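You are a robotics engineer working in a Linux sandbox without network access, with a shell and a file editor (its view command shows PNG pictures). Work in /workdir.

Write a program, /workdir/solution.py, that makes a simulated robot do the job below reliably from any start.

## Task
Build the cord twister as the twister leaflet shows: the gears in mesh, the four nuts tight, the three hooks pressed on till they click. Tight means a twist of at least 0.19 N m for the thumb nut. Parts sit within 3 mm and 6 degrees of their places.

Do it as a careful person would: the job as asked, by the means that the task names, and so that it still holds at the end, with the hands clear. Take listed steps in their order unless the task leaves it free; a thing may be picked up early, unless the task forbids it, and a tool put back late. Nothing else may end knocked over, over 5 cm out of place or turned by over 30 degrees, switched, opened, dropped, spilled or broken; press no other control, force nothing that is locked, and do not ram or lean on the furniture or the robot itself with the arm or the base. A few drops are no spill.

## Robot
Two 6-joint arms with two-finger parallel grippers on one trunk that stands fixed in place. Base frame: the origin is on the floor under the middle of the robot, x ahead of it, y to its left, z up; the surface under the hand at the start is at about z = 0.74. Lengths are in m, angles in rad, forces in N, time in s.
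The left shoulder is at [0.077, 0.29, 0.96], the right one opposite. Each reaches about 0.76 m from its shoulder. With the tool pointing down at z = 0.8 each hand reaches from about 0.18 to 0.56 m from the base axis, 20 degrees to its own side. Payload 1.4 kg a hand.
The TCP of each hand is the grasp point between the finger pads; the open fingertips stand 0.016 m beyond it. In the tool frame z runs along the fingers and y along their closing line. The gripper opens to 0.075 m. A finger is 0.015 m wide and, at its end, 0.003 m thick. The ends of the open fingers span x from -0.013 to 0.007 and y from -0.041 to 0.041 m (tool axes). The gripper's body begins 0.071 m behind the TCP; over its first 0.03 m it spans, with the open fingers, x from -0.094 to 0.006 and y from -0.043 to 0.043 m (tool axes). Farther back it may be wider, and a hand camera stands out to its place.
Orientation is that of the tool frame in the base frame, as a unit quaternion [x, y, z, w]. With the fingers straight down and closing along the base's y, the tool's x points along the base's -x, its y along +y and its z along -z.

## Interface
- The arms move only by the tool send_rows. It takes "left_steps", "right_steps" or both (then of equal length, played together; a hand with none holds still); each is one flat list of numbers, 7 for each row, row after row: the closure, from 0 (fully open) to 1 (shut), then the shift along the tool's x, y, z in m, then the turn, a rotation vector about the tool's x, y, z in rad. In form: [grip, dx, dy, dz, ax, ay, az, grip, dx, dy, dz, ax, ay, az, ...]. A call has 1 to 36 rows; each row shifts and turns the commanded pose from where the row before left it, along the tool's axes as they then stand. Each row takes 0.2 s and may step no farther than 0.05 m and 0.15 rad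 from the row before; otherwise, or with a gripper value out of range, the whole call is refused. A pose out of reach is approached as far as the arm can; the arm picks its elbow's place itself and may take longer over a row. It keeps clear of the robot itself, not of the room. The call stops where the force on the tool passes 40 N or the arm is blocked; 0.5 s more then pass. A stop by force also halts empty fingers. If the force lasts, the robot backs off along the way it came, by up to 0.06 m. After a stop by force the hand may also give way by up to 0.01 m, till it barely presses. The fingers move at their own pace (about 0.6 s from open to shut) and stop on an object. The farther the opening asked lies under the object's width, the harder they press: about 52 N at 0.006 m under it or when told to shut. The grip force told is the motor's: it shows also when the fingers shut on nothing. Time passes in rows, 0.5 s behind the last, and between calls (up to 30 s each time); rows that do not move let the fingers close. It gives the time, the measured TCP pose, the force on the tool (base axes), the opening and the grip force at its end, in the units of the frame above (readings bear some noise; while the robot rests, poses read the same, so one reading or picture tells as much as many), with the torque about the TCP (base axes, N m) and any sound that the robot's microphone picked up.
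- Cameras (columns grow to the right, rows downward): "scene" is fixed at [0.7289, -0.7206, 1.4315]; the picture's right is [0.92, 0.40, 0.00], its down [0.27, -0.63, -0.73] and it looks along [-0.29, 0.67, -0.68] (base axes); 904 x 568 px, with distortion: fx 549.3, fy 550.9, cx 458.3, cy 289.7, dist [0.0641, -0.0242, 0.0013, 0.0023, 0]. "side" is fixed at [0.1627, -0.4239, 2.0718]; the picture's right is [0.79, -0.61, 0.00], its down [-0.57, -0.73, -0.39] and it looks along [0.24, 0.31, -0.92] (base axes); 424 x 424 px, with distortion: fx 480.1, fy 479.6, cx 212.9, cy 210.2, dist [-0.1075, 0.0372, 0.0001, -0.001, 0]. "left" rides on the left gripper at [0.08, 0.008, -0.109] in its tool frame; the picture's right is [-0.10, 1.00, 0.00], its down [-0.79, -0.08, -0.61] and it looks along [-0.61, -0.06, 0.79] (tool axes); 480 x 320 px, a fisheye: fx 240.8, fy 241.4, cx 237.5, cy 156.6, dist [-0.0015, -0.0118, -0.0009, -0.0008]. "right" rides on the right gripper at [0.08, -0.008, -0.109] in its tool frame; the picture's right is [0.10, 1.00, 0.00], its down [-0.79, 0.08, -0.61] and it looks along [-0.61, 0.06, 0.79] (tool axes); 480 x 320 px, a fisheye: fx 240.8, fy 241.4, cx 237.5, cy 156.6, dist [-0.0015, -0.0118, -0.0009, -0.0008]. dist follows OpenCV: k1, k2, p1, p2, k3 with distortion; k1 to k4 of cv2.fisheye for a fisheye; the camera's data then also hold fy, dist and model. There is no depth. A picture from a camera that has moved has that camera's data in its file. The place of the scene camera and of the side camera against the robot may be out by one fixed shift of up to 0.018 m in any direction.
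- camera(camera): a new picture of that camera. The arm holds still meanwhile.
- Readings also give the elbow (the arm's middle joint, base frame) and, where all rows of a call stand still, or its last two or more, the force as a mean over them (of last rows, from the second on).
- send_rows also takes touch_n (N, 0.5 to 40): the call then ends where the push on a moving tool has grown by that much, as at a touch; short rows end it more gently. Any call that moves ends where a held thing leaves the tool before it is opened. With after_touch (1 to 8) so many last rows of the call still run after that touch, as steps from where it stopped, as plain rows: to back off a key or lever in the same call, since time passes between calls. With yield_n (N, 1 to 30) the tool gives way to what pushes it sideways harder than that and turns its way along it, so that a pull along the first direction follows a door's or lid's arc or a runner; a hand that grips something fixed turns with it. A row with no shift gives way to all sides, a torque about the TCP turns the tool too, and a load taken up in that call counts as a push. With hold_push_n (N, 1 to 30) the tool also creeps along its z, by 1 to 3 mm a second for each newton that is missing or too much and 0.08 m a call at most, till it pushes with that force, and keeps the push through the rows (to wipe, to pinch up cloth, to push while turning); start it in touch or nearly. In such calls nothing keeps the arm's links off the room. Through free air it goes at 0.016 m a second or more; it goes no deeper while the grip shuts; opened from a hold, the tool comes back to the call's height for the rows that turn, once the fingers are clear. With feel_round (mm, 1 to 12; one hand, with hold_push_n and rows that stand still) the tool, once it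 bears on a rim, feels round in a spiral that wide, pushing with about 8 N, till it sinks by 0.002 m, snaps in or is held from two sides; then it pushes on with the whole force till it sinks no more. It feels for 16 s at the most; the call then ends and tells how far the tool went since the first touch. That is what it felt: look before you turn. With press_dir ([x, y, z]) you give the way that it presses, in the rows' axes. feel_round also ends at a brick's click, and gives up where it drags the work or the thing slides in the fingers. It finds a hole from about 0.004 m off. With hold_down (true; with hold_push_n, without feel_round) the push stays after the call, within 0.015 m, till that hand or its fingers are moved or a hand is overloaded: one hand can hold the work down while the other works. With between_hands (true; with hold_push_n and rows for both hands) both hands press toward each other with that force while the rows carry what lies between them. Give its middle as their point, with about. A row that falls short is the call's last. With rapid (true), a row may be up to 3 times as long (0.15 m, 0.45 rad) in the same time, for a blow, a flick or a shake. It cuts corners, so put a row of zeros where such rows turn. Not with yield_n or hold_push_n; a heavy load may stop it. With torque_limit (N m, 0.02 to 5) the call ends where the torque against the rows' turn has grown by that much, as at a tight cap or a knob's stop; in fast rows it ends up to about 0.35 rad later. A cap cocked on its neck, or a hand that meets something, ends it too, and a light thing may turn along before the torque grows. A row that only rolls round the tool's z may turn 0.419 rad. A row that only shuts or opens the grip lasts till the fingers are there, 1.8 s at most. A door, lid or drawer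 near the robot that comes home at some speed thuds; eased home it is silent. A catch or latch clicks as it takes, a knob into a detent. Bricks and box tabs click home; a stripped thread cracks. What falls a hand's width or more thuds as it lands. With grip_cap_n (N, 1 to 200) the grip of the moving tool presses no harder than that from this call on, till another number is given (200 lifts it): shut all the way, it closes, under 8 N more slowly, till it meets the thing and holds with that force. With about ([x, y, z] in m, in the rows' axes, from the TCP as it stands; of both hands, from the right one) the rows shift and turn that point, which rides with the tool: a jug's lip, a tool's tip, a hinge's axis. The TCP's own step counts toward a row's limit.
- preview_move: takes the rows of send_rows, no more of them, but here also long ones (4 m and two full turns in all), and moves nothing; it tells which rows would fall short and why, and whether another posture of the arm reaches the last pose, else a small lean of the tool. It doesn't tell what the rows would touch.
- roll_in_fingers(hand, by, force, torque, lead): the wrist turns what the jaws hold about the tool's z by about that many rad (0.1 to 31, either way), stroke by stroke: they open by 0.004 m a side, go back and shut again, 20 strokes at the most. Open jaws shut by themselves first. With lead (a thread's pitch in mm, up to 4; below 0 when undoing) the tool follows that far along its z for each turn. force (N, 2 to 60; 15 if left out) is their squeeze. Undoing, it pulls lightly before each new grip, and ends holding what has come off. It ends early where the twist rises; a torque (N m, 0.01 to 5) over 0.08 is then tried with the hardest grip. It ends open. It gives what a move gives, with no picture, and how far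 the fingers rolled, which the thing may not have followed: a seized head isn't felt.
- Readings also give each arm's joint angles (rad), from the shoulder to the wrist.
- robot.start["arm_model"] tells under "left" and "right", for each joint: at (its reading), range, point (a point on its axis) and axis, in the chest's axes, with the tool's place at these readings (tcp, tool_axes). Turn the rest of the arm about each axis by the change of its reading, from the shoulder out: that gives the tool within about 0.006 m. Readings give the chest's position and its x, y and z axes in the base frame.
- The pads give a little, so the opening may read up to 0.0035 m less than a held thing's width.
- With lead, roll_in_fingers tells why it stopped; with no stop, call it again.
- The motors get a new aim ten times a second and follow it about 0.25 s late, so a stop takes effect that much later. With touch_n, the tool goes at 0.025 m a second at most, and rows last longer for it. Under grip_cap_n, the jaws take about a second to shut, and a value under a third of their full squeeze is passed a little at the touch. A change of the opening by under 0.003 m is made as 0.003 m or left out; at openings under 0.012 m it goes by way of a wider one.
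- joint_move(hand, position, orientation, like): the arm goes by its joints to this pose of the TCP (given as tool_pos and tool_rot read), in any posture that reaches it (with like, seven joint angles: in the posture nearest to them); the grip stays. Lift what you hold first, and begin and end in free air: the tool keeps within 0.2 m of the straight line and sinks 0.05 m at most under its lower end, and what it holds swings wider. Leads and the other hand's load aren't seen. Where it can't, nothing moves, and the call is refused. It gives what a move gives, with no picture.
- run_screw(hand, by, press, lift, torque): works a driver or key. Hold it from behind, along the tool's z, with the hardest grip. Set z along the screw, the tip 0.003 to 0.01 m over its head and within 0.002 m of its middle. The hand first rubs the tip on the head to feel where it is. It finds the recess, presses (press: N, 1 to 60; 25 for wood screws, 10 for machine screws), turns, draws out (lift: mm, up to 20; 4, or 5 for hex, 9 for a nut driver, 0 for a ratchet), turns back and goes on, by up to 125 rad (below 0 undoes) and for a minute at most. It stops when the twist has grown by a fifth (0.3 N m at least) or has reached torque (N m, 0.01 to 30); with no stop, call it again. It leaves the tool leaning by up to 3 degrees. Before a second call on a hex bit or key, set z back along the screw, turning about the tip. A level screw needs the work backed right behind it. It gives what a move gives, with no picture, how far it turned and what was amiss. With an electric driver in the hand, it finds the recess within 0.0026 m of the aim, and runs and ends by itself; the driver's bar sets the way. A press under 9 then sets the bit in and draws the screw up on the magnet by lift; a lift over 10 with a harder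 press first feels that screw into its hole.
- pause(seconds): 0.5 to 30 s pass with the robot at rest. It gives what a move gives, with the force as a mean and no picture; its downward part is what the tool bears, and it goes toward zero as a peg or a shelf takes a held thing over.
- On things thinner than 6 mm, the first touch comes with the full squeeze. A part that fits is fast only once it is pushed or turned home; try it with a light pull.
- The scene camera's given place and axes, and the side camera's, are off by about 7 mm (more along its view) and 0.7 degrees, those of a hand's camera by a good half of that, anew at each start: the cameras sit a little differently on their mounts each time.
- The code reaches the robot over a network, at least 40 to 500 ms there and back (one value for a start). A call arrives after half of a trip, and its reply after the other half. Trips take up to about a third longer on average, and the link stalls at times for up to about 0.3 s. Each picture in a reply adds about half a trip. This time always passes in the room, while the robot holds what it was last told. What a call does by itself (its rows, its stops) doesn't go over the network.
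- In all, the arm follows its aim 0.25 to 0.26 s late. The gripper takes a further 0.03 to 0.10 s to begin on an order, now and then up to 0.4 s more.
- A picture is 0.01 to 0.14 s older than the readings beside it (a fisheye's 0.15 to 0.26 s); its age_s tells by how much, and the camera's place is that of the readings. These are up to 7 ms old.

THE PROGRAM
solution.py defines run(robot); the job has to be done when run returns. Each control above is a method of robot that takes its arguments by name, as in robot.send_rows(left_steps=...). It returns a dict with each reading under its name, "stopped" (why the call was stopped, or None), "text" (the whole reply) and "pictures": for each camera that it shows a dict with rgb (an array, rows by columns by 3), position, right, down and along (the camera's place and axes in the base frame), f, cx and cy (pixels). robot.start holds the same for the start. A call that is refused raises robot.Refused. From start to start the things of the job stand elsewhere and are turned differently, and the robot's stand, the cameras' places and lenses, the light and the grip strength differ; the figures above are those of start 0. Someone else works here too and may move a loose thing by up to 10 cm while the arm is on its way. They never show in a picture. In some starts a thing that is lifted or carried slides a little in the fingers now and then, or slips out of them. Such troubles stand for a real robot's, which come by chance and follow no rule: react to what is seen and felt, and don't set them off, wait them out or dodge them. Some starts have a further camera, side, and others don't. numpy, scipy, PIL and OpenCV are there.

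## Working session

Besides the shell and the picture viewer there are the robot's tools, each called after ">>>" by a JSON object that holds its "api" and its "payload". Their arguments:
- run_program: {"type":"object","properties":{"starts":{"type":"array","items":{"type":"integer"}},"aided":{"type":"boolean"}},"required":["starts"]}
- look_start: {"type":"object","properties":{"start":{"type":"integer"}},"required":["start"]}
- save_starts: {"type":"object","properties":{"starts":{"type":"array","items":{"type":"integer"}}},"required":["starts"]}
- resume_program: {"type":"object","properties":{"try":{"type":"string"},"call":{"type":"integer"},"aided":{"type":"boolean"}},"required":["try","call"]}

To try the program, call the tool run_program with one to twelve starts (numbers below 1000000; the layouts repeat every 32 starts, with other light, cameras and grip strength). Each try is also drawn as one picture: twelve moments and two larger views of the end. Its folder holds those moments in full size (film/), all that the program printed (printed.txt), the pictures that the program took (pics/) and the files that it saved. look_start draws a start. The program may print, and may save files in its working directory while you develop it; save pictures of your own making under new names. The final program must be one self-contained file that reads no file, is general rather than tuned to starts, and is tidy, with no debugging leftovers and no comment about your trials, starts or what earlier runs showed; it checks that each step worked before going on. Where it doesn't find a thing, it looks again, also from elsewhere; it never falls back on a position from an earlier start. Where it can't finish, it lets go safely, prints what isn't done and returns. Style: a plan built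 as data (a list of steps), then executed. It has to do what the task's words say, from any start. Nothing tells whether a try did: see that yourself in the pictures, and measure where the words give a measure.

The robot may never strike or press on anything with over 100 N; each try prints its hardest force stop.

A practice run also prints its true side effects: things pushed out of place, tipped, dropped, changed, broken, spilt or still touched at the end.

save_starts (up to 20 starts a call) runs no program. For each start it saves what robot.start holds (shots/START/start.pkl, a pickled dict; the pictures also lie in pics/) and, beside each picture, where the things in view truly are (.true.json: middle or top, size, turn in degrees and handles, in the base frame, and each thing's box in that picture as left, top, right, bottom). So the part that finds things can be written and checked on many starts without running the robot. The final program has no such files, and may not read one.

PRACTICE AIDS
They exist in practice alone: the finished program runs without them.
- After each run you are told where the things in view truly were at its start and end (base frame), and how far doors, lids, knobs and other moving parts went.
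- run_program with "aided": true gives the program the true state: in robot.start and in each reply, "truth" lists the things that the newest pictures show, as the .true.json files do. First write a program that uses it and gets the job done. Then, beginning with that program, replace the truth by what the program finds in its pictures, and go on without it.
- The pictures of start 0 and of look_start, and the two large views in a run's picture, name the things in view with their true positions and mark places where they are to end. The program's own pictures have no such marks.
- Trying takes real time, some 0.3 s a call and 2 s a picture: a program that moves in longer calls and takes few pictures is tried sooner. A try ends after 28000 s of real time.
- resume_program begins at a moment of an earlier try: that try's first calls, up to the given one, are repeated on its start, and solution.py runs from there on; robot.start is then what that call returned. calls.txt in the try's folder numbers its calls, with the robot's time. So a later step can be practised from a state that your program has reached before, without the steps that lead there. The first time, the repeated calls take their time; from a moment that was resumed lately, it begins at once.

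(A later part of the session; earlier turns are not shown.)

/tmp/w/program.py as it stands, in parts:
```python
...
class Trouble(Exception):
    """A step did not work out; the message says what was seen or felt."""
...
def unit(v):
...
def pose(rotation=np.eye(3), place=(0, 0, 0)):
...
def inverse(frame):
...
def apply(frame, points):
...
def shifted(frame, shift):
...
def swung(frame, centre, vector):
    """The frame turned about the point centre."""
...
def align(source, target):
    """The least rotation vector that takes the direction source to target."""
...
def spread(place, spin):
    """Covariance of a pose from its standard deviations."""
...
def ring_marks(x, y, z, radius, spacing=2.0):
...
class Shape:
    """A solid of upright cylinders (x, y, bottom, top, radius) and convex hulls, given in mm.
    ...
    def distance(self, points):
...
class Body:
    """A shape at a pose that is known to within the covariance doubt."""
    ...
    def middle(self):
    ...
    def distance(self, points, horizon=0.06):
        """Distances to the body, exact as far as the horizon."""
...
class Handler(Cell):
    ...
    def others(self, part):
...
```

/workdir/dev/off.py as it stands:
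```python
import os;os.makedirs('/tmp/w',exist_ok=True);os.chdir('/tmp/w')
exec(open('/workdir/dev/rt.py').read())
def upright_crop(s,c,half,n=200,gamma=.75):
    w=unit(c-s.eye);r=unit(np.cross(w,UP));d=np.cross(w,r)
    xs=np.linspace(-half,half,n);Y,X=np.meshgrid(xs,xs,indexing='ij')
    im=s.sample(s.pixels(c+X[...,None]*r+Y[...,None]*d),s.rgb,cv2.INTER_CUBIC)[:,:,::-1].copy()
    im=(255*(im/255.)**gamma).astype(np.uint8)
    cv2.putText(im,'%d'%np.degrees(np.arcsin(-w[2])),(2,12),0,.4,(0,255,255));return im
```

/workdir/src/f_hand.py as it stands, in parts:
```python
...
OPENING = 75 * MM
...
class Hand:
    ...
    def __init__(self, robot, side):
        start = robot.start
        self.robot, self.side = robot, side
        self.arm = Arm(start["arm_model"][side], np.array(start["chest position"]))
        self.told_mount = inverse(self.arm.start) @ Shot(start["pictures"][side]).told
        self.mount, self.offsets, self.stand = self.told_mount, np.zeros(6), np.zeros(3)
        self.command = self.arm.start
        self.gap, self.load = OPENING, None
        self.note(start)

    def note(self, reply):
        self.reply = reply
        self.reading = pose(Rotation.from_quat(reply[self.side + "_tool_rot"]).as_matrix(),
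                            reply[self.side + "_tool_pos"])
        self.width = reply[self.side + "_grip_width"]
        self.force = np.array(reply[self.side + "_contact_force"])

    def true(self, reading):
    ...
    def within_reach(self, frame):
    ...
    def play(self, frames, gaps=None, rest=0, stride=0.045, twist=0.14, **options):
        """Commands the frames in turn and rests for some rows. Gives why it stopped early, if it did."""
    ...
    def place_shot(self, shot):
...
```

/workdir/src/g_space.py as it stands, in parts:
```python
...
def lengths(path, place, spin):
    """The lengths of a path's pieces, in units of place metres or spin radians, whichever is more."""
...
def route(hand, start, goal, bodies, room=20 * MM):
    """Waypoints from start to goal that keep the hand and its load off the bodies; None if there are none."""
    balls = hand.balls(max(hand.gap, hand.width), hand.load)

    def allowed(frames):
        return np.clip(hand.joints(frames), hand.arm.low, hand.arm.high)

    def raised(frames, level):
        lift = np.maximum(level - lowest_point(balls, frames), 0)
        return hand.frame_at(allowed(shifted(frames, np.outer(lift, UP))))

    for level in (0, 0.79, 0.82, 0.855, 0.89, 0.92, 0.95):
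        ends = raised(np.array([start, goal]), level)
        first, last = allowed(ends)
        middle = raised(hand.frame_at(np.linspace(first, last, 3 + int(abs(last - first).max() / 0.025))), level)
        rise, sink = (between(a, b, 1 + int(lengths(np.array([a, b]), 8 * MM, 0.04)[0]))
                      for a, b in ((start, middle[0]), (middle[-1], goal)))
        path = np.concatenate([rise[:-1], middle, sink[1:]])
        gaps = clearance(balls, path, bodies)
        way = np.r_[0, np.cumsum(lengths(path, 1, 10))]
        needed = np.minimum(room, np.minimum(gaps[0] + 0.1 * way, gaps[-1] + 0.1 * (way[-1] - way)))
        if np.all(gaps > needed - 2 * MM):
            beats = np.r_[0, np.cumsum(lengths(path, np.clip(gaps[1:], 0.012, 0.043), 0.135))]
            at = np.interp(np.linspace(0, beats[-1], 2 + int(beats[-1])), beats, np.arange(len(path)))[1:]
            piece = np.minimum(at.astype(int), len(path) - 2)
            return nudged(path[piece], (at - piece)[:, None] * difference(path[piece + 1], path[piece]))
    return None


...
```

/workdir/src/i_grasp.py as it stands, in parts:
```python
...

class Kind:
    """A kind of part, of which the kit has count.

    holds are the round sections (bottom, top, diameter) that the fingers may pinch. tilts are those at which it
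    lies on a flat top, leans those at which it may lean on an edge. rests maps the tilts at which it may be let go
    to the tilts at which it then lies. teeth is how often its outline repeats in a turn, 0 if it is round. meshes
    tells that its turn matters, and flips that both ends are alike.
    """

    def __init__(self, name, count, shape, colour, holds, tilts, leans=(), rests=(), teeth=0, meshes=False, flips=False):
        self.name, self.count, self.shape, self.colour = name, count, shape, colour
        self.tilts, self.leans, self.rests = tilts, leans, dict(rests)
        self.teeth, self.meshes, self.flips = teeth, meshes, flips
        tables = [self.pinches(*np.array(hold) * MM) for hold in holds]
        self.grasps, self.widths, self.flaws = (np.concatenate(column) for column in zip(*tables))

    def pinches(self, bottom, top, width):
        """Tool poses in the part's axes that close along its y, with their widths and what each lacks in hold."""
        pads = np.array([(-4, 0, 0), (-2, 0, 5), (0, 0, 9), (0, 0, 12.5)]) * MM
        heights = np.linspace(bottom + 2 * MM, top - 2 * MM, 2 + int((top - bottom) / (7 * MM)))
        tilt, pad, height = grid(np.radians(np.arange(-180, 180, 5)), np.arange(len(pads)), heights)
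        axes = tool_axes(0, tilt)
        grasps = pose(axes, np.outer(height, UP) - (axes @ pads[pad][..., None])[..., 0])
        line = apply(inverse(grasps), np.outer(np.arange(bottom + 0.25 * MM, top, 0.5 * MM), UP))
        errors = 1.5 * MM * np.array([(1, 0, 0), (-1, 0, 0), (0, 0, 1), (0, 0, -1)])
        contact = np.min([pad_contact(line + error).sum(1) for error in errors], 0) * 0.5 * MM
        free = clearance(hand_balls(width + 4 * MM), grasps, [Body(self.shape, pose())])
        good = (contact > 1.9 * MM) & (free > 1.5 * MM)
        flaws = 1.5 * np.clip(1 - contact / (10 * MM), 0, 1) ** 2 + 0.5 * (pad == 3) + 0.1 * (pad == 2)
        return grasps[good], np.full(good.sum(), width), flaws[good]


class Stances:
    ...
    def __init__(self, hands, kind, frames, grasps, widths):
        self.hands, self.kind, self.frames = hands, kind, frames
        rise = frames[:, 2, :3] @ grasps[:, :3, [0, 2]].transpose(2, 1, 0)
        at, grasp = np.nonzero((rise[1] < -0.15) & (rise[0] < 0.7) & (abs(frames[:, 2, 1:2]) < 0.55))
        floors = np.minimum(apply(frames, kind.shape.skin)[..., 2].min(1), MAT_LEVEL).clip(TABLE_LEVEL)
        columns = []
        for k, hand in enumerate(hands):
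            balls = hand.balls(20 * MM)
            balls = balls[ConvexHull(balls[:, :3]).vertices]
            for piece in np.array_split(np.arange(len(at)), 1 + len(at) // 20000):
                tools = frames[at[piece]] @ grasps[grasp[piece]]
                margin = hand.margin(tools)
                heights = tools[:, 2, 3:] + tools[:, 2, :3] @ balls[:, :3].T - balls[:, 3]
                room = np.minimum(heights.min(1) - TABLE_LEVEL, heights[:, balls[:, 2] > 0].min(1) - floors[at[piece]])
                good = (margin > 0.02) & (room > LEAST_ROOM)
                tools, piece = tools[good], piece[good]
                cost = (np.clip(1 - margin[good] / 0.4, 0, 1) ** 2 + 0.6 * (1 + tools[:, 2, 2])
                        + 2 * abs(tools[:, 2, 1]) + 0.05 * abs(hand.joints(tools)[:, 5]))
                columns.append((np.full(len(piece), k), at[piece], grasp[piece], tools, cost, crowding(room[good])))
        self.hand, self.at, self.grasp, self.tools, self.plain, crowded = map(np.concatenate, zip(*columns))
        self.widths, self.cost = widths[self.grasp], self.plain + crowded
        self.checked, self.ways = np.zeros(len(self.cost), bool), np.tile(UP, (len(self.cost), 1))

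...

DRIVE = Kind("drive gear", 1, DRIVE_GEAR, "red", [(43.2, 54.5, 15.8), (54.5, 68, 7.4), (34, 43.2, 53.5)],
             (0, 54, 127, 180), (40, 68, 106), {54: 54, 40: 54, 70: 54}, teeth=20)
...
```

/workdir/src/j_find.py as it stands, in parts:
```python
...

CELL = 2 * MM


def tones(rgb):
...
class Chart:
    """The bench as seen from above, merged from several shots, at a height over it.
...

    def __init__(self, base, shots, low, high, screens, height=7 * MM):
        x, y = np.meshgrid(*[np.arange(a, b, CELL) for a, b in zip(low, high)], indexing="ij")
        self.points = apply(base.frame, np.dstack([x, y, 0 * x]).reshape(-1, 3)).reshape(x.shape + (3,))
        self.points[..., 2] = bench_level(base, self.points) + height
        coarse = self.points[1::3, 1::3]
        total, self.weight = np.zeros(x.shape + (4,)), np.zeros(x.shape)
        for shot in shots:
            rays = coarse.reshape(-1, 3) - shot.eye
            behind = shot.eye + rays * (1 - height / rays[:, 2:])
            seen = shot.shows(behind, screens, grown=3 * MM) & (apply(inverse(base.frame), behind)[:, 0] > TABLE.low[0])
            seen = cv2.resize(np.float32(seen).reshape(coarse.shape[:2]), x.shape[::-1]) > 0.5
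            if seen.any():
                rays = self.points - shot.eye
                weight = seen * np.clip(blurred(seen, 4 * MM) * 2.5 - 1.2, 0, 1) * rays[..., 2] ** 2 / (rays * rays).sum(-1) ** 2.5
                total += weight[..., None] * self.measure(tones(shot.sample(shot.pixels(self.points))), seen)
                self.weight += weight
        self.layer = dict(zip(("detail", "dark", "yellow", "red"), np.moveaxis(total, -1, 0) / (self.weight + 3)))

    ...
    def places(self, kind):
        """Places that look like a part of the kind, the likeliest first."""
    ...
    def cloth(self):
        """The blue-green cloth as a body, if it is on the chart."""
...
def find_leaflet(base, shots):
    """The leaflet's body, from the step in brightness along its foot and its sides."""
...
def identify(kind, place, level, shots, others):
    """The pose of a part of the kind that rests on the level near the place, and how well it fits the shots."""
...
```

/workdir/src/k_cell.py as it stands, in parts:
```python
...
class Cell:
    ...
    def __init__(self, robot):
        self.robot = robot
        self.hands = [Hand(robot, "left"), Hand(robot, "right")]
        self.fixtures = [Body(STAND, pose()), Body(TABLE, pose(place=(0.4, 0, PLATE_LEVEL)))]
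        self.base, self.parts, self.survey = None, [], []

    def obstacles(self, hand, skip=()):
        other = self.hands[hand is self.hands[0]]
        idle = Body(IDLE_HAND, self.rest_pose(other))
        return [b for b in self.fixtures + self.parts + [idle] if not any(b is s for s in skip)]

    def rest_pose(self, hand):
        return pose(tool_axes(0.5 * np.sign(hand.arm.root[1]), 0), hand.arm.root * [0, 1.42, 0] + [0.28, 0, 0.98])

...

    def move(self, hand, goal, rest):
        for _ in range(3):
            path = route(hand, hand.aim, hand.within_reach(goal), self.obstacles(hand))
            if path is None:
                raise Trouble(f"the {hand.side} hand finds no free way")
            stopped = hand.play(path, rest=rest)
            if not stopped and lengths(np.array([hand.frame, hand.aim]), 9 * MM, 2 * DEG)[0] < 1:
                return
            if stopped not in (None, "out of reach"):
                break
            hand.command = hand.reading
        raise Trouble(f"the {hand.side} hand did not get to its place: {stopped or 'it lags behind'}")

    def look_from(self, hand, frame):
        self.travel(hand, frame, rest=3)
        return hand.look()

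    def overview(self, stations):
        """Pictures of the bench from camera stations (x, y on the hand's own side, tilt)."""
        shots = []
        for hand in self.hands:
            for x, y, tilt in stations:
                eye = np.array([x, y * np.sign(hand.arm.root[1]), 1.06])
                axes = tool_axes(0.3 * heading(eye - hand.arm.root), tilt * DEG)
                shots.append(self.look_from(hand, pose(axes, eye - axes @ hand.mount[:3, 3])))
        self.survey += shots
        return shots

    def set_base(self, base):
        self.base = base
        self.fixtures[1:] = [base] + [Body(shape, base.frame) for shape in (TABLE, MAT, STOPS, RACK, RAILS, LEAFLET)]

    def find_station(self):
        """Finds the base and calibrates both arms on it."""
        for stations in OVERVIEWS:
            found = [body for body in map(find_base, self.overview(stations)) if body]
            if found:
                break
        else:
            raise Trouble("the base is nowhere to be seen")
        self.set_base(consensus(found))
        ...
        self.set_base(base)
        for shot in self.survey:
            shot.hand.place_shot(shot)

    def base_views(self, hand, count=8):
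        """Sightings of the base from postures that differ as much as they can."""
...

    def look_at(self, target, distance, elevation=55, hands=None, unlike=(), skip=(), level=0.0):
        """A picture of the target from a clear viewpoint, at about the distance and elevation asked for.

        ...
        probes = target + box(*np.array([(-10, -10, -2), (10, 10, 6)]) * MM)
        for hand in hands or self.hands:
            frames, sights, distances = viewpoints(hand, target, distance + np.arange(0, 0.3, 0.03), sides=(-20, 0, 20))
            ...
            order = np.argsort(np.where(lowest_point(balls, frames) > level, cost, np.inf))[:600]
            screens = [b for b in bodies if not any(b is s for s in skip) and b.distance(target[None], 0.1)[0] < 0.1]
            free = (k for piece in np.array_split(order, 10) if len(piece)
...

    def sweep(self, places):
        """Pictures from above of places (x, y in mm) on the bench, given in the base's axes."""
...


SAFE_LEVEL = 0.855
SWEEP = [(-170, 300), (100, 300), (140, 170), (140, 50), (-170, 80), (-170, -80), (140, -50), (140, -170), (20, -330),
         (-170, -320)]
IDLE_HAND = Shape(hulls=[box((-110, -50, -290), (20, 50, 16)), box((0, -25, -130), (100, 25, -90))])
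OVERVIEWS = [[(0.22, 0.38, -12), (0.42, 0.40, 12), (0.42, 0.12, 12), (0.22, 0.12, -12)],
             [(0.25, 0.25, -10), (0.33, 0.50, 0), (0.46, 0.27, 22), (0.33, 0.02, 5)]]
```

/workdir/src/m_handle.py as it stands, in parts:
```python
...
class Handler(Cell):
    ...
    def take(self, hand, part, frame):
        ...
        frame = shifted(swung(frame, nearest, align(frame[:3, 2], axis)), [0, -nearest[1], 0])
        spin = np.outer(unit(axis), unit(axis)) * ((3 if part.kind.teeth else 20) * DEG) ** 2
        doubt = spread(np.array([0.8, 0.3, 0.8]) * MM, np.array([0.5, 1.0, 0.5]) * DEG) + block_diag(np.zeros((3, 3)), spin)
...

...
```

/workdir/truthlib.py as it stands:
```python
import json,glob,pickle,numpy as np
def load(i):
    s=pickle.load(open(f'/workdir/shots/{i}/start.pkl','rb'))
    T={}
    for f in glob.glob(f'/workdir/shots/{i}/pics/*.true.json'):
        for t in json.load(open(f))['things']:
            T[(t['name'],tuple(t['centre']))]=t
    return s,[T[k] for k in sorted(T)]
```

View /workdir/v/m.png

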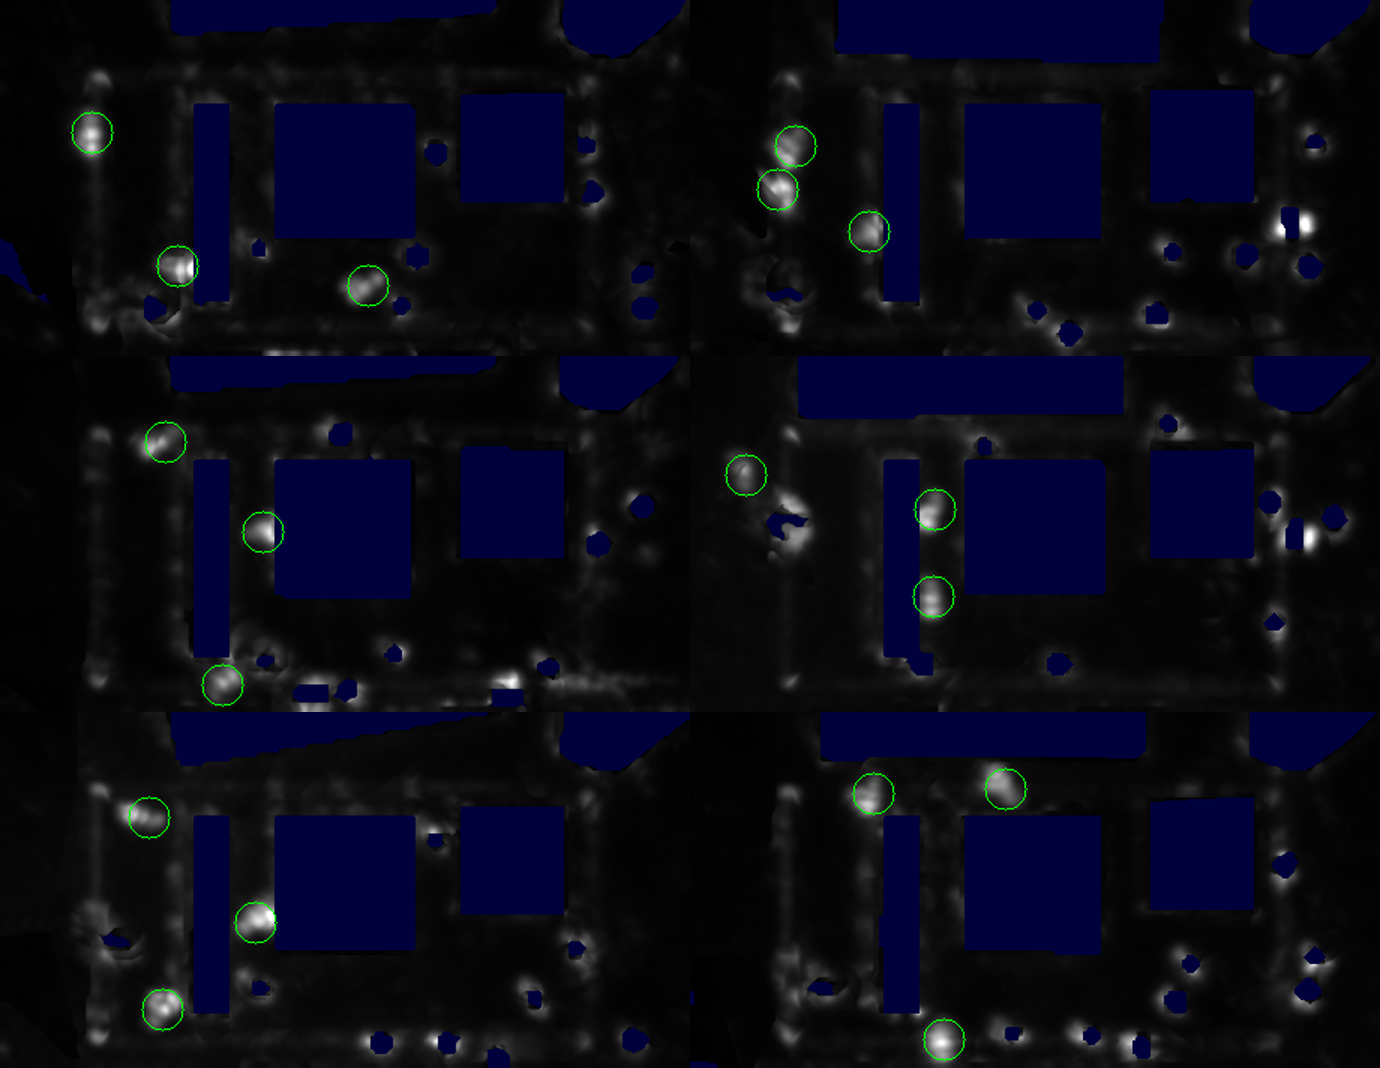

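```bash
cd /workdir; cat dev/t19.py; grep -v camera runs/020_start5/log.txt | cut -c1-190 | sed -n 1,48p
```

```text
import time;t0=time.time()
exec(open('/workdir/dev/off.py').read());print('import',time.time()-t0)
import truthlib
print([(k.name,len(k.grasps)) for k in KINDS_BY.values()])
def mock(i):
    st,T=truthlib.load(i);cell=Cell(type('r',(),{'start':st}))
    cv=np.array([t for t in T if t['name']=='gear cover'][0]['centre'])
    cell.set_base(Body(BASE,pose(place=[cv[0]-.035,cv[1]+.224,PLATE_LEVEL])))
    for h in cell.hands: h.command=h.reading=cell.rest_pose(h)
    for t in T:
        k=KINDS_BY[t['name']];R=about('z',np.radians(t['yaw']+(90 if k is LID else 0)))@about('y',np.radians(t['tilt']))
        F=pose(R,np.array(t['centre'])-R@k.shape.middle)
        if t['tilt']>3: F=shifted(F,UP*(max(t['foot_top_z'][0],.74)-apply(F,k.shape.skin)[:,2].min()))
        cell.parts.append(Part(k,F,spread(.001,.01)))
    return cell
def goals(cell):
    B=cell.base.frame;at=lambda x,y,z:B@pose(place=np.array([x,y,z])*MM)
    G=[(DRIVE,at(0,0,12.2-34),[0])]+[(PINION,at(x,y,.5),[0]) for x,y in BUSHES[1:]]+[(SLEEVE,at(x,y,0),[0,.012]) for x,y in STUDS]+[(LID,at(0,0,35.5),[0])]
    return G+[(THUMB_NUT,at(x,y,52),[0]) for x,y in STUDS]+[(STRAND_HOOK,at(x,y,41),[0]) for x,y in BUSHES[1:]]
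def tilt(T): return int(round(np.degrees(np.arctan2(-T[2,0],-T[2,2]))))
if __name__=='__main__':
  for i in map(int,sys.argv[1:]):
    cell=mock(i);o=[];t0=time.time()
    for k,G,drops in goals(cell):
        p=min((p for p in cell.parts if p.kind is k and not p.fitted),key=lambda p:np.linalg.norm(p.middle-G[:3,3]))
        obs=lambda h:cell.obstacles(h,[p]);gs=[(shifted(G,UP*d),d*30) for d in drops]
        m=plan_move(cell.hands,p,gs,[],obs)
        if m is None or m.cost>4:
            b=cell.base.frame[:3,3];m=plan_move(cell.hands,p,gs,[np.array([b[0]-.16,.4 if b[1]>.1 else .2 if b[1]>.05 else .25,.748]),np.array([b[0]-.16,b[1]-.26,.748])],obs)
        o.append(k.name[:2]+(':NONE' if m is None else f':{m.hand.side[0]}{tilt(m.pick)}>{tilt(m.put)}{"" if m.final else "*"}({m.cost:.1f})'))
        p.frame=G;p.fitted=True
        if k is THUMB_NUT: p.frame=shifted(G,-.0125*UP)
    print(i,round(time.time()-t0),' '.join(o),flush=True)
#557 t=928.8 send_rows l 4  p=[416.6  87.1 834.1] F=[1.0, -0.7, -0.1] T=[0.01, 0.02, -0.01] w=16.6 g=54.1 
     h 14 at [-0.3  0.3 11.7]mm [ 0.3  0.7 -0.2]deg
#558 t=930.2 send_rows l 3  p=[417.4  86.1 833.2] F=[-1.6, 0.7, 1.3] T=[0.03, 0.0, -0.02] w=16.6 g=55.1 
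     h 11 at [ 0.4 -0.7 10.9]mm [ 0.   0.3 -0.3]deg
#559 t=931.7 send_rows l 3  p=[417.6  84.9 833.1] F=[-1.8, 1.4, 3.5] T=[0.0, 0.0, -0.01] w=16.6 g=54.0 
     h 9 at [ 0.6 -1.9 10.8]mm [-0.2 -0.  -0.4]deg
#560 t=933.1 send_rows l 3  p=[417.9  86.  833.1] F=[-0.1, 0.7, 0.4] T=[-0.04, -0.02, 0.01] w=16.6 g=54.0 
    F 3 at [ 0.9 -0.8 10.8]mm [-0.1 -0.2 -0.2]deg aim [-2.   0.2  6.8]mm [ 0.3  0.9 -0.1]deg
#561 t=934.8 send_rows l 4  p=[414.   87.4 827.1] F=[2.8, -1.7, 0.0] T=[0.0, -0.01, -0.01] w=16.6 g=54.1 
    F 4 at [-2.8  0.5  4.6]mm [ 0.5  1.3 -0.7]deg aim [-10.5   3.9  -6.7]mm [ 1.9  4.1 -0.6]deg
#562 t=936.2 send_rows l 3  p=[413.2  87.2 826.5] F=[3.7, -2.5, 2.5] T=[-0.04, -0.02, -0.01] w=16.6 g=53.9 
    F 5 at [-3.7  0.4  4.1]mm [ 0.   0.5 -0.7]deg aim [-12.4   4.4 -11. ]mm [ 2.   4.1 -0.5]deg
#563 t=937.8 send_rows l 3  p=[413.8  86.1 825.8] F=[1.1, 1.0, 2.1] T=[-0.03, -0.07, 0.0] w=16.6 g=53.9 
    F 6 at [-3.1 -0.7  3.4]mm [-0.   0.6 -0.6]deg aim [-8.9  2.5 -7.1]mm [ 1.3  2.8 -0.2]deg
#564 t=939.5 send_rows l 4  p=[415.3  89.2 824.6] F=[1.0, -2.0, 5.2] T=[-0.03, -0.03, -0.01] w=16.6 g=53.9 
    F 7 at [-1.6  2.4  2.2]mm [0.2 0.5 0.3]deg aim [-11.8  10.5 -17.2]mm [3.3 4.3 1.2]deg
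#565 t=941.1 send_rows l 4  p=[413.6  85.8 824.4] F=[1.7, -1.0, 4.3] T=[-0.01, -0.08, 0.04] w=16.6 g=54.2 
    F 8 at [-3.4 -1.   2. ]mm [-0.2  0.3 -0.8]deg aim [-15.    2.7 -16.7]mm [ 1.9  4.5 -1.3]deg
#566 t=942.5 send_rows l 3  p=[413.9  87.2 824.1] F=[2.4, -0.6, 3.5] T=[-0.07, -0.11, 0.01] w=16.6 g=54.4 
    F 9 at [-3.1  0.4  1.7]mm [-0.2 -0.  -0.4]deg aim [-17.    7.5 -23.3]mm [ 3.3  5.5 -0.3]deg
#567 t=944.2 send_rows l 4  p=[413.2  87.9 822.8] F=[1.9, -1.3, 6.4] T=[-0.07, -0.08, -0.01] w=16.6 g=54.1 
    F 10 at [-3.7  1.1  0.4]mm [ 0.3  0.5 -0.3]deg aim [-23.3  13.1 -34.6]mm [5.1 8.1 0. ]deg
#568 t=945.6 send_rows l 3  p=[413.7  86.9 821.2] F=[-0.5, 0.1, 10.4] T=[-0.04, -0.08, 0.01] w=16.6 g=54.5 
    F 12 at [-3.2  0.1 -1.2]mm [ 0.2  0.4 -0.4]deg aim [-27.4  14.3 -41. ]mm [ 5.6  9.3 -0.3]deg
#569 t=947.1 send_rows l 3  p=[414.7  88.2 820.4] F=[-0.5, -0.5, 10.7] T=[-0.05, -0.08, -0.01] w=16.6 g=54.0 
    F 14 at [-2.3  1.4 -2. ]mm [ 0.1  0.1 -0.3]deg aim [-30.9  16.7 -46.7]mm [ 6.2 10.4 -0.3]deg
#570 t=949.0 send_rows l 4  p=[413.5  87.6 818.2] F=[-1.2, 1.9, 14.6] T=[-0.07, -0.09, 0.07] w=16.6 g=53.8 heard: snap
    F 16 at [-3.4  0.8 -4.2]mm [ 0.1  0.4 -0.6]deg aim [-41.6  18.  -57.4]mm [ 7.1 13.5 -1.4]deg
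#571 t=950.4 send_rows l 3  p=[412.1  88.4 816.6] F=[-2.5, 1.5, 16.5] T=[0.03, -0.08, -0.04] w=16.6 g=54.2 
    F 18 at [-4.8  1.6 -5.9]mm [ 0.2  0.7 -0.6]deg aim [-45.5  22.3 -63.7]mm [ 8.1 14.6 -0.8]deg
#572 t=951.8 send_rows l 3  p=[411.1  88.  815. ] F=[-1.5, 1.3, 18.0] T=[-0.03, -0.1, -0.03] w=16.6 g=53.9 
    F 20 at [-5.8  1.2 -7.5]mm [ 0.2  0.5 -0.6]deg aim [-49.6  24.3 -69.3]mm [ 8.6 15.6 -0.7]deg
#573 t=953.3 send_rows l 3  p=[410.8  89.2 813.3] F=[-0.8, 1.0, 18.5] T=[-0.02, -0.07, -0.06] w=16.6 g=54.2 
    F 22 at [-6.2  2.4 -9.2]mm [-0.2  0.2 -0.3]deg aim [-51.6  28.  -73.9]mm [ 9.4 16.2 -0.2]deg
#574 t=954.7 send_rows l 3  p=[410.5  89.5 811.4] F=[-0.9, 0.1, 19.2] T=[-0.04, -0.16, -0.03] w=16.6 g=54.1 
    F 24 at [ -6.4   2.7 -11.1]mm [ 0.2  0.5 -0.1]deg aim [-56.5  31.8 -80.2]mm [10.6 17.7 -0.1]deg
#575 t=956.4 send_rows l 4  p=[410.8  90.2 810.6] F=[-1.7, 0.7, 21.4] T=[-0.06, -0.21, 0.01] w=16.6 g=53.7 
    F 26 at [ -6.1   3.4 -11.9]mm [ 0.3  0.4 -0.5]deg aim [-64.8  35.4 -88.9]mm [11.6 19.9 -0.6]deg
#576 t=958.0 send_rows l 4  p=[416.8  84.8 822.1] F=[-0.1, 0.6, 2.6] T=[-0.08, -0.01, 0.04] w=16.6 g=54.1 stops so far: 1 | stopped in row 4 (left hand): the arm was blocked; the commanded p
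      TRUE [0.419, 0.08, 0.842] -63.0 0
#578 t=959.9 send_rows l 3  p=[416.7  84.7 822. ] F=[0.0, 0.2, 2.4] T=[-0.04, -0.05, -0.01] w=16.6 g=54.0 stops so far: 1
    track0 HOOK sc 0.34 sh 0.23 moved [-0.  -0.   0.1]mm [ 0.1  0.  -0.1]deg sd [0.6 0.2 0.7] at [ 8.7 -0.1 16.2]
#580 t=961.8 send_rows l 2  p=[415.3  85.1 818.8] F=[-0.1, 0.6, 1.1] T=[-0.01, -0.08, -0.01] w=27.6 g=0.0 stops so far: 1
#581 t=964.0 send_rows l 7  p=[410.7  87.1 843.6] F=[0.6, -0.8, -0.3] T=[-0.02, 0.01, -0.03] w=27.6 g=0.1 stops so far: 1
    track1 HOOK sc 0.55 sh 0.59 moved [-0.5  0.3  0.4]mm [ 0.1  0.5 -0.2]deg sd [2.  1.4 0.6] at [424.6  74.  819. ]
   result [ 1.3 -1.6  0.9]mm [ -3.9   2.5 156.8]deg
      TRUE [0.419, 0.08, 0.842] -63.0 0
== checkpoint hook call 583
```

```bash
cd /workdir; python - <<'EOF'
p='src/i_grasp.py';s=open(p).read()
a=s.index('class Kind:');b=s.index('    def pinches')
s=s[:a]+'''class Kind:
    """A kind of part, of which the kit has count.

    It shows on the chart's layer colour, at the height over the bench. holds are the round sections (bottom, top,
    diameter) that the fingers may pinch. tilts are those at which it lies on a flat top, leans those at which it may
    lean on an edge. rests maps the tilts at which it may be let go to the tilts at which it then lies. teeth is how
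    often its outline repeats in a turn, 0 if it is round. meshes tells that its turn matters, and flips that both
    ends are alike.
    """

    def __init__(self, name, count, shape, colour, height, holds, tilts, leans=(), rests=(), teeth=0, meshes=False,
                 flips=False):
        self.name, self.count, self.shape, self.colour, self.height = name, count, shape, colour, height * MM
        self.tilts, self.leans, self.rests = tilts, leans, dict(rests)
        self.teeth, self.meshes, self.flips = teeth, meshes, flips
        tables = [self.pinches(*np.array(hold) * MM) for hold in holds]
        self.grasps, self.widths, self.flaws = (np.concatenate(column) for column in zip(*tables))

'''+s[b:]
s=s.replace('''        rise = frames[:, 2, :3] @ grasps[:, :3, [0, 2]].transpose(2, 1, 0)
        at, grasp = np.nonzero((rise[1] < -0.15) & (rise[0] < 0.7) & (abs(frames[:, 2, 1:2]) < 0.55))
''','''        rise = frames[:, 2, :3] @ grasps[:, :3, :3].transpose(2, 1, 0)
        at, grasp = np.nonzero((rise[2] < -0.15) & (rise[0] < 0.7) & (abs(rise[1]) < 0.55))
''')
a=s.index('DRIVE = Kind(')
s=s[:a]+'''DRIVE = Kind("drive gear", 1, DRIVE_GEAR, "red", 30, [(43.2, 54.5, 15.8), (54.5, 68, 7.4), (34, 43.2, 53.5)],
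             (0, 54, 127, 180), (40, 68, 106), {54: 54, 40: 54, 70: 54}, teeth=20)
PINION = Kind("small gear", 3, SMALL_GEAR, "detail", 16, [(20.8, 32.2, 15.8), (32.2, 50, 7.4)],
              (0, 39, 113), (25, 55, 98, 128), {39: 39, 55: 39}, teeth=12, meshes=True)
SLEEVE = Kind("spacer", 4, SPACER, "dark", 14, [(0, 35.5, 15.8)],
              (0, 90), (74,), {0: 0, 90: 90, 180: 180}, flips=True)
THUMB_NUT = Kind("thumb nut", 4, NUT, "yellow", 8, [(6, 14, 24.8)],
                 (0, 46, 90, 180), (14, 30, 60, 75, 110, 135, 160), {0: 0, 12: 0, 50: 50, 65: 50, 90: 90, 100: 90})
STRAND_HOOK = Kind("hook", 3, HOOK, "detail", 8, [(0, 17, 17.4)],
                   (0, 90), (55, 73, 107), {0: 0, 12: 0, 90: 90}, teeth=1)
LID = Kind("cover", 1, COVER, "yellow", 12, [(4, 22.5, 21.6)], (0,), rests={0: 0}, teeth=1, meshes=True)
KINDS = (LID, DRIVE, PINION, THUMB_NUT, SLEEVE, STRAND_HOOK)


class Part(Body):
    """A part of the kit, and the seat that it has been fitted to."""

    def __init__(self, kind, frame, doubt):
        super().__init__(kind.shape, frame, doubt)
        self.kind, self.seat = kind, None
'''
open(p,'w').write(s)

p='src/g_space.py';s=open(p).read()
s=s.replace('''    for level in (0, 0.79, 0.82, 0.855, 0.89, 0.92, 0.95):
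''','''    short = np.linalg.norm(goal[:2, 3] - start[:2, 3]) < 40 * MM
    for level in (0 if short else 0.81, 0.83, 0.855, 0.89, 0.92, 0.95):
''')
open(p,'w').write(s)

p='src/k_cell.py';s=open(p).read()
s=s.replace('''        self.base, self.parts, self.survey = None, [], []
''','''        self.base, self.parts, self.unseen, self.survey = None, [], [], []
''').replace("for b in self.fixtures + self.parts + [idle] if","for b in self.fixtures + self.parts + self.unseen + [idle] if")
a=s.index('    def move(self');b=s.index('    def look_from')
s=s[:a]+'''    def move(self, hand, goal, rest):
        for patience in (1, 2, 3):
            path = route(hand, hand.aim, hand.within_reach(goal), self.obstacles(hand))
            if path is None:
                raise Trouble(f"the {hand.side} hand finds no free way")
            stopped = hand.play(path, rest=rest)
            if not stopped and lengths(np.array([hand.frame, hand.aim]), 5 * MM, 1.1 * DEG)[0] < patience:
                return
            if stopped not in (None, "out of reach"):
                break
            hand.command = hand.reading
        raise Trouble(f"the {hand.side} hand did not get to its place: {stopped or 'it lags behind'}")

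'''+s[b:]
s=s.replace('''        self.fixtures[1:] = [base] + [Body(shape, base.frame) for shape in (TABLE, MAT, STOPS, RACK, RAILS, LEAFLET)]
''','''        self.fixtures[1:] = [Body(shape, base.frame) for shape in (TABLE, MAT, STOPS, RACK, RAILS)]
        self.fixtures += [base, Body(LEAFLET, base.frame @ pose(place=LEAFLET_PLACE - [30 * MM, 0, 0]))]
''').replace('''        for shot in self.survey:
            shot.hand.place_shot(shot)
''','''        for shot in self.survey:
            shot.hand.place_shot(shot)
        self.fixtures[-1] = find_leaflet(base, self.survey)
''')
a=s.index('    def sweep(');b=s.index('IDLE_HAND')
s=s[:a].rstrip()+'\n\n\nSAFE_LEVEL = 0.855\n'+s[b:]
s=s.replace("def look_at(self, target, distance, elevation=55, hands=None, unlike=(), skip=(), level=0.0):","def look_at(self, target, distance, elevation=55, unlike=(), skip=(), level=0.0):").replace("for hand in hands or self.hands:","for hand in self.hands:")
s=s.replace("screens = [b for b in bodies if not any(b is s for s in skip) and b.distance(target[None], 0.1)[0] < 0.1]","screens = [b for b in self.others(*skip) if b.distance(target[None], 0.1)[0] < 0.1]")
s=s.replace('''    def rest_pose(''','''    def others(self, *skip):
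        """The bodies on the bench that may hide something."""
        return [b for b in self.fixtures[3:] + self.parts if not any(b is s for s in skip)]

    def rest_pose(''')
open(p,'w').write(s)

p='src/f_hand.py';s=open(p).read()
s=s.replace("self.gap, self.load = OPENING, None","self.gap, self.load, self.part = OPENING, None, None")
s=s.replace('''        self.force = np.array(reply[self.side + "_contact_force"])
''','''        self.force, self.torque = (np.array(reply[self.side + name]) for name in ("_contact_force", "_ft_torque"))
''')
open(p,'w').write(s)
EOF
cat > src/l_finder.py <<'EOF'


# ---------------------------------------------------------------- taking stock

SWEEP = [(-170, 300), (100, 300), (140, 170), (140, 50), (-170, 80), (-170, -80), (140, -50), (140, -170), (20, -330),
         (-170, -320)]
BENCH = np.array([(-244, -470), (240, 470)]) * MM
LEAST_FIT = 0.3


class Finder(Cell):
    """Finds the loose parts: first their places on a chart of the bench, then their poses from close by."""

    def missing(self, kind):
        known = self.parts + [hand.part for hand in self.hands if hand.part]
        return kind.count - sum(part.kind is kind for part in known)

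    def beware(self):
        """Keeps the hands above the height that the parts not yet found may have."""
        top = 0.83 if self.missing(DRIVE) or self.missing(PINION) else 0.79
        slab = Body(Shape(hulls=[box((*BENCH[0] / MM, -200), (*BENCH[1] / MM, (top - PLATE_LEVEL) / MM))]), self.base.frame)
        self.unseen = [slab] if any(map(self.missing, KINDS)) else []

    def on_bench(self, places, z):
        return apply(self.base.frame, np.c_[places, np.full(len(places), z)] * MM)

    def sweep(self, targets, elevation):
        return [self.look_at(target, 0.24, elevation, level=SAFE_LEVEL) for target in targets]

    def take_stock(self):
        self.beware()
        self.survey += self.sweep(self.on_bench(SWEEP, -30), 75)
        self.fixtures += Chart(self.base, self.survey, self.others(), 20 * MM).cloth()
        for kind in KINDS:
            homes = self.on_bench(RACK_HOLES, 0) if kind is PINION else []
            self.search(kind, self.survey, homes)
        self.survey = []
        for kind in KINDS:
            self.find_again(kind)

    def find_again(self, kind, place=None):
        """Finds the missing parts of the kind: at the place, around it, or anywhere on the bench."""
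        self.beware()
        if place is not None and not self.examine(kind, place):
            around = place + 70 * MM * ring_marks(0, 0, 0, 1)[::3, :3]
            self.search(kind, self.sweep(around, 70))
        for elevation in (75, 55):
            if self.missing(kind):
                self.search(kind, self.sweep(self.on_bench(SWEEP + [(0, 0)], -30), elevation))
        if self.missing(kind):
            raise Trouble(f"a {kind.name} is nowhere to be seen")

    def search(self, kind, shots, homes=()):
        for home in homes:
            self.examine(kind, home)
        if self.missing(kind):
            chart = Chart(self.base, shots, self.fixtures[:1] + self.others(), kind.height)
            for place in chart.places(kind)[:self.missing(kind) + 3]:
                taken = any(np.linalg.norm(part.middle[:2] - place[:2]) < 16 * MM for part in self.parts)
                if self.missing(kind) and not taken:
                    self.examine(kind, place)

    def supports(self, kind, place):
        """The heights of what a part of the kind may rest on at the place, the likeliest first."""
        if kind is PINION and np.linalg.norm((self.on_bench(RACK_HOLES, 0) - place)[:, :2], axis=1).min() < 10 * MM:
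            return [PLATE_LEVEL - 4 * MM]
        levels = [PLATE_LEVEL + RAILS.high[2]] if kind is LID else []
        for body in self.fixtures + self.parts:
            if body.shape in (TABLE, MAT, RACK, BASE, COVER):
                slab, local = body.shape.corners[0], apply(inverse(body.frame), place)
                if np.all((local > slab.min(0))[:2] & (local < slab.max(0))[:2]):
                    levels.append(body.frame[2, 3] + slab[:, 2].max())
        return sorted(levels or [TABLE_LEVEL], reverse=True)[:1 + (kind is LID)]

    def examine(self, kind, place):
        """Looks at the place from two sides, and notes the part of the kind that lies there."""
        levels = self.supports(kind, place)
        target = np.r_[place[:2], levels[0] + kind.height]
        shots = []
        for _ in range(2):
            shots.append(self.look_at(target, max(0.16, 0.11 + 1.5 * kind.shape.radius), unlike=shots))
        for level in levels:
            body, score = identify(kind, target, level, shots, self.others())
            if score > LEAST_FIT:
                self.parts.append(self.settled(kind, body))
                self.beware()
                return True
        return False

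    def settled(self, kind, body):
        """The part at the body's pose, laid on what bears it."""
        axis, frame, lean = body.frame[:3, 2], body.frame, 4 * DEG
        tilt = min(np.radians(kind.tilts), key=lambda tilt: abs(tilt - np.arccos(axis[2])))
        if abs(tilt - np.arccos(axis[2])) < 7 * DEG:
            flat = np.r_[np.sin(tilt) * unit(axis[:2]), np.cos(tilt)]
            frame, lean = swung(frame, body.middle, align(axis, flat)), 0.7 * DEG
        skin = apply(frame, kind.shape.skin)
        bearing = skin[skin[:, 2] < skin[:, 2].min() + 12 * MM] if lean > DEG else [body.middle]
        sink = [min(point[2] - np.array(self.supports(kind, point)), key=abs) for point in
                (bearing if lean > DEG else [np.r_[body.middle[:2], skin[:, 2].min()]])]
        spin = np.outer(frame[:3, 2], frame[:3, 2]) * (5 * DEG) ** 2
        doubt = spread(np.array([3, 3, 3.5]) * MM, [lean, lean, 3 * DEG]) + block_diag(np.zeros((3, 3)), spin)
        return Part(kind, shifted(frame, -np.clip(min(sink), -8 * MM, 8 * MM) * UP), doubt)

    def forget(self, part):
        """Looks anew for a part that is not where it was."""
        self.parts.remove(part)
        self.find_again(part.kind, part.middle)
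EOF
python - <<'EOF'
p='/workdir/src/l_finder.py';s=open(p).read()
a=s.index("        bearing = skin");b=s.index("        spin = np.outer")
s=s[:a]+'''        feet = skin if lean > DEG else [np.r_[body.middle[:2], skin[:, 2].min()]]
        sink = [min(foot[2] - np.array(self.supports(kind, foot)), key=abs) for foot in feet]
'''+s[b:]
open(p,'w').write(s)
p='/workdir/src/j_find.py';s=open(p).read()
s=s.replace('''    def __init__(self, base, shots, low, high, screens, height=7 * MM):
        x, y = np.meshgrid(*[np.arange(a, b, CELL) for a, b in zip(low, high)], indexing="ij")''','''    def __init__(self, base, shots, screens, height):
        x, y = np.meshgrid(*[np.arange(low, high, CELL) for low, high in BENCH.T], indexing="ij")''')
s=s.replace("CELL = 2 * MM\n","CELL = 2 * MM\nBENCH = np.array([(-244, -470), (240, 470)]) * MM\n")
open(p,'w').write(s)
p='/workdir/src/l_finder.py';s=open(p).read()
s=s.replace("BENCH = np.array([(-244, -470), (240, 470)]) * MM\n","")
open(p,'w').write(s)
EOF
```

```text
(no output)
```

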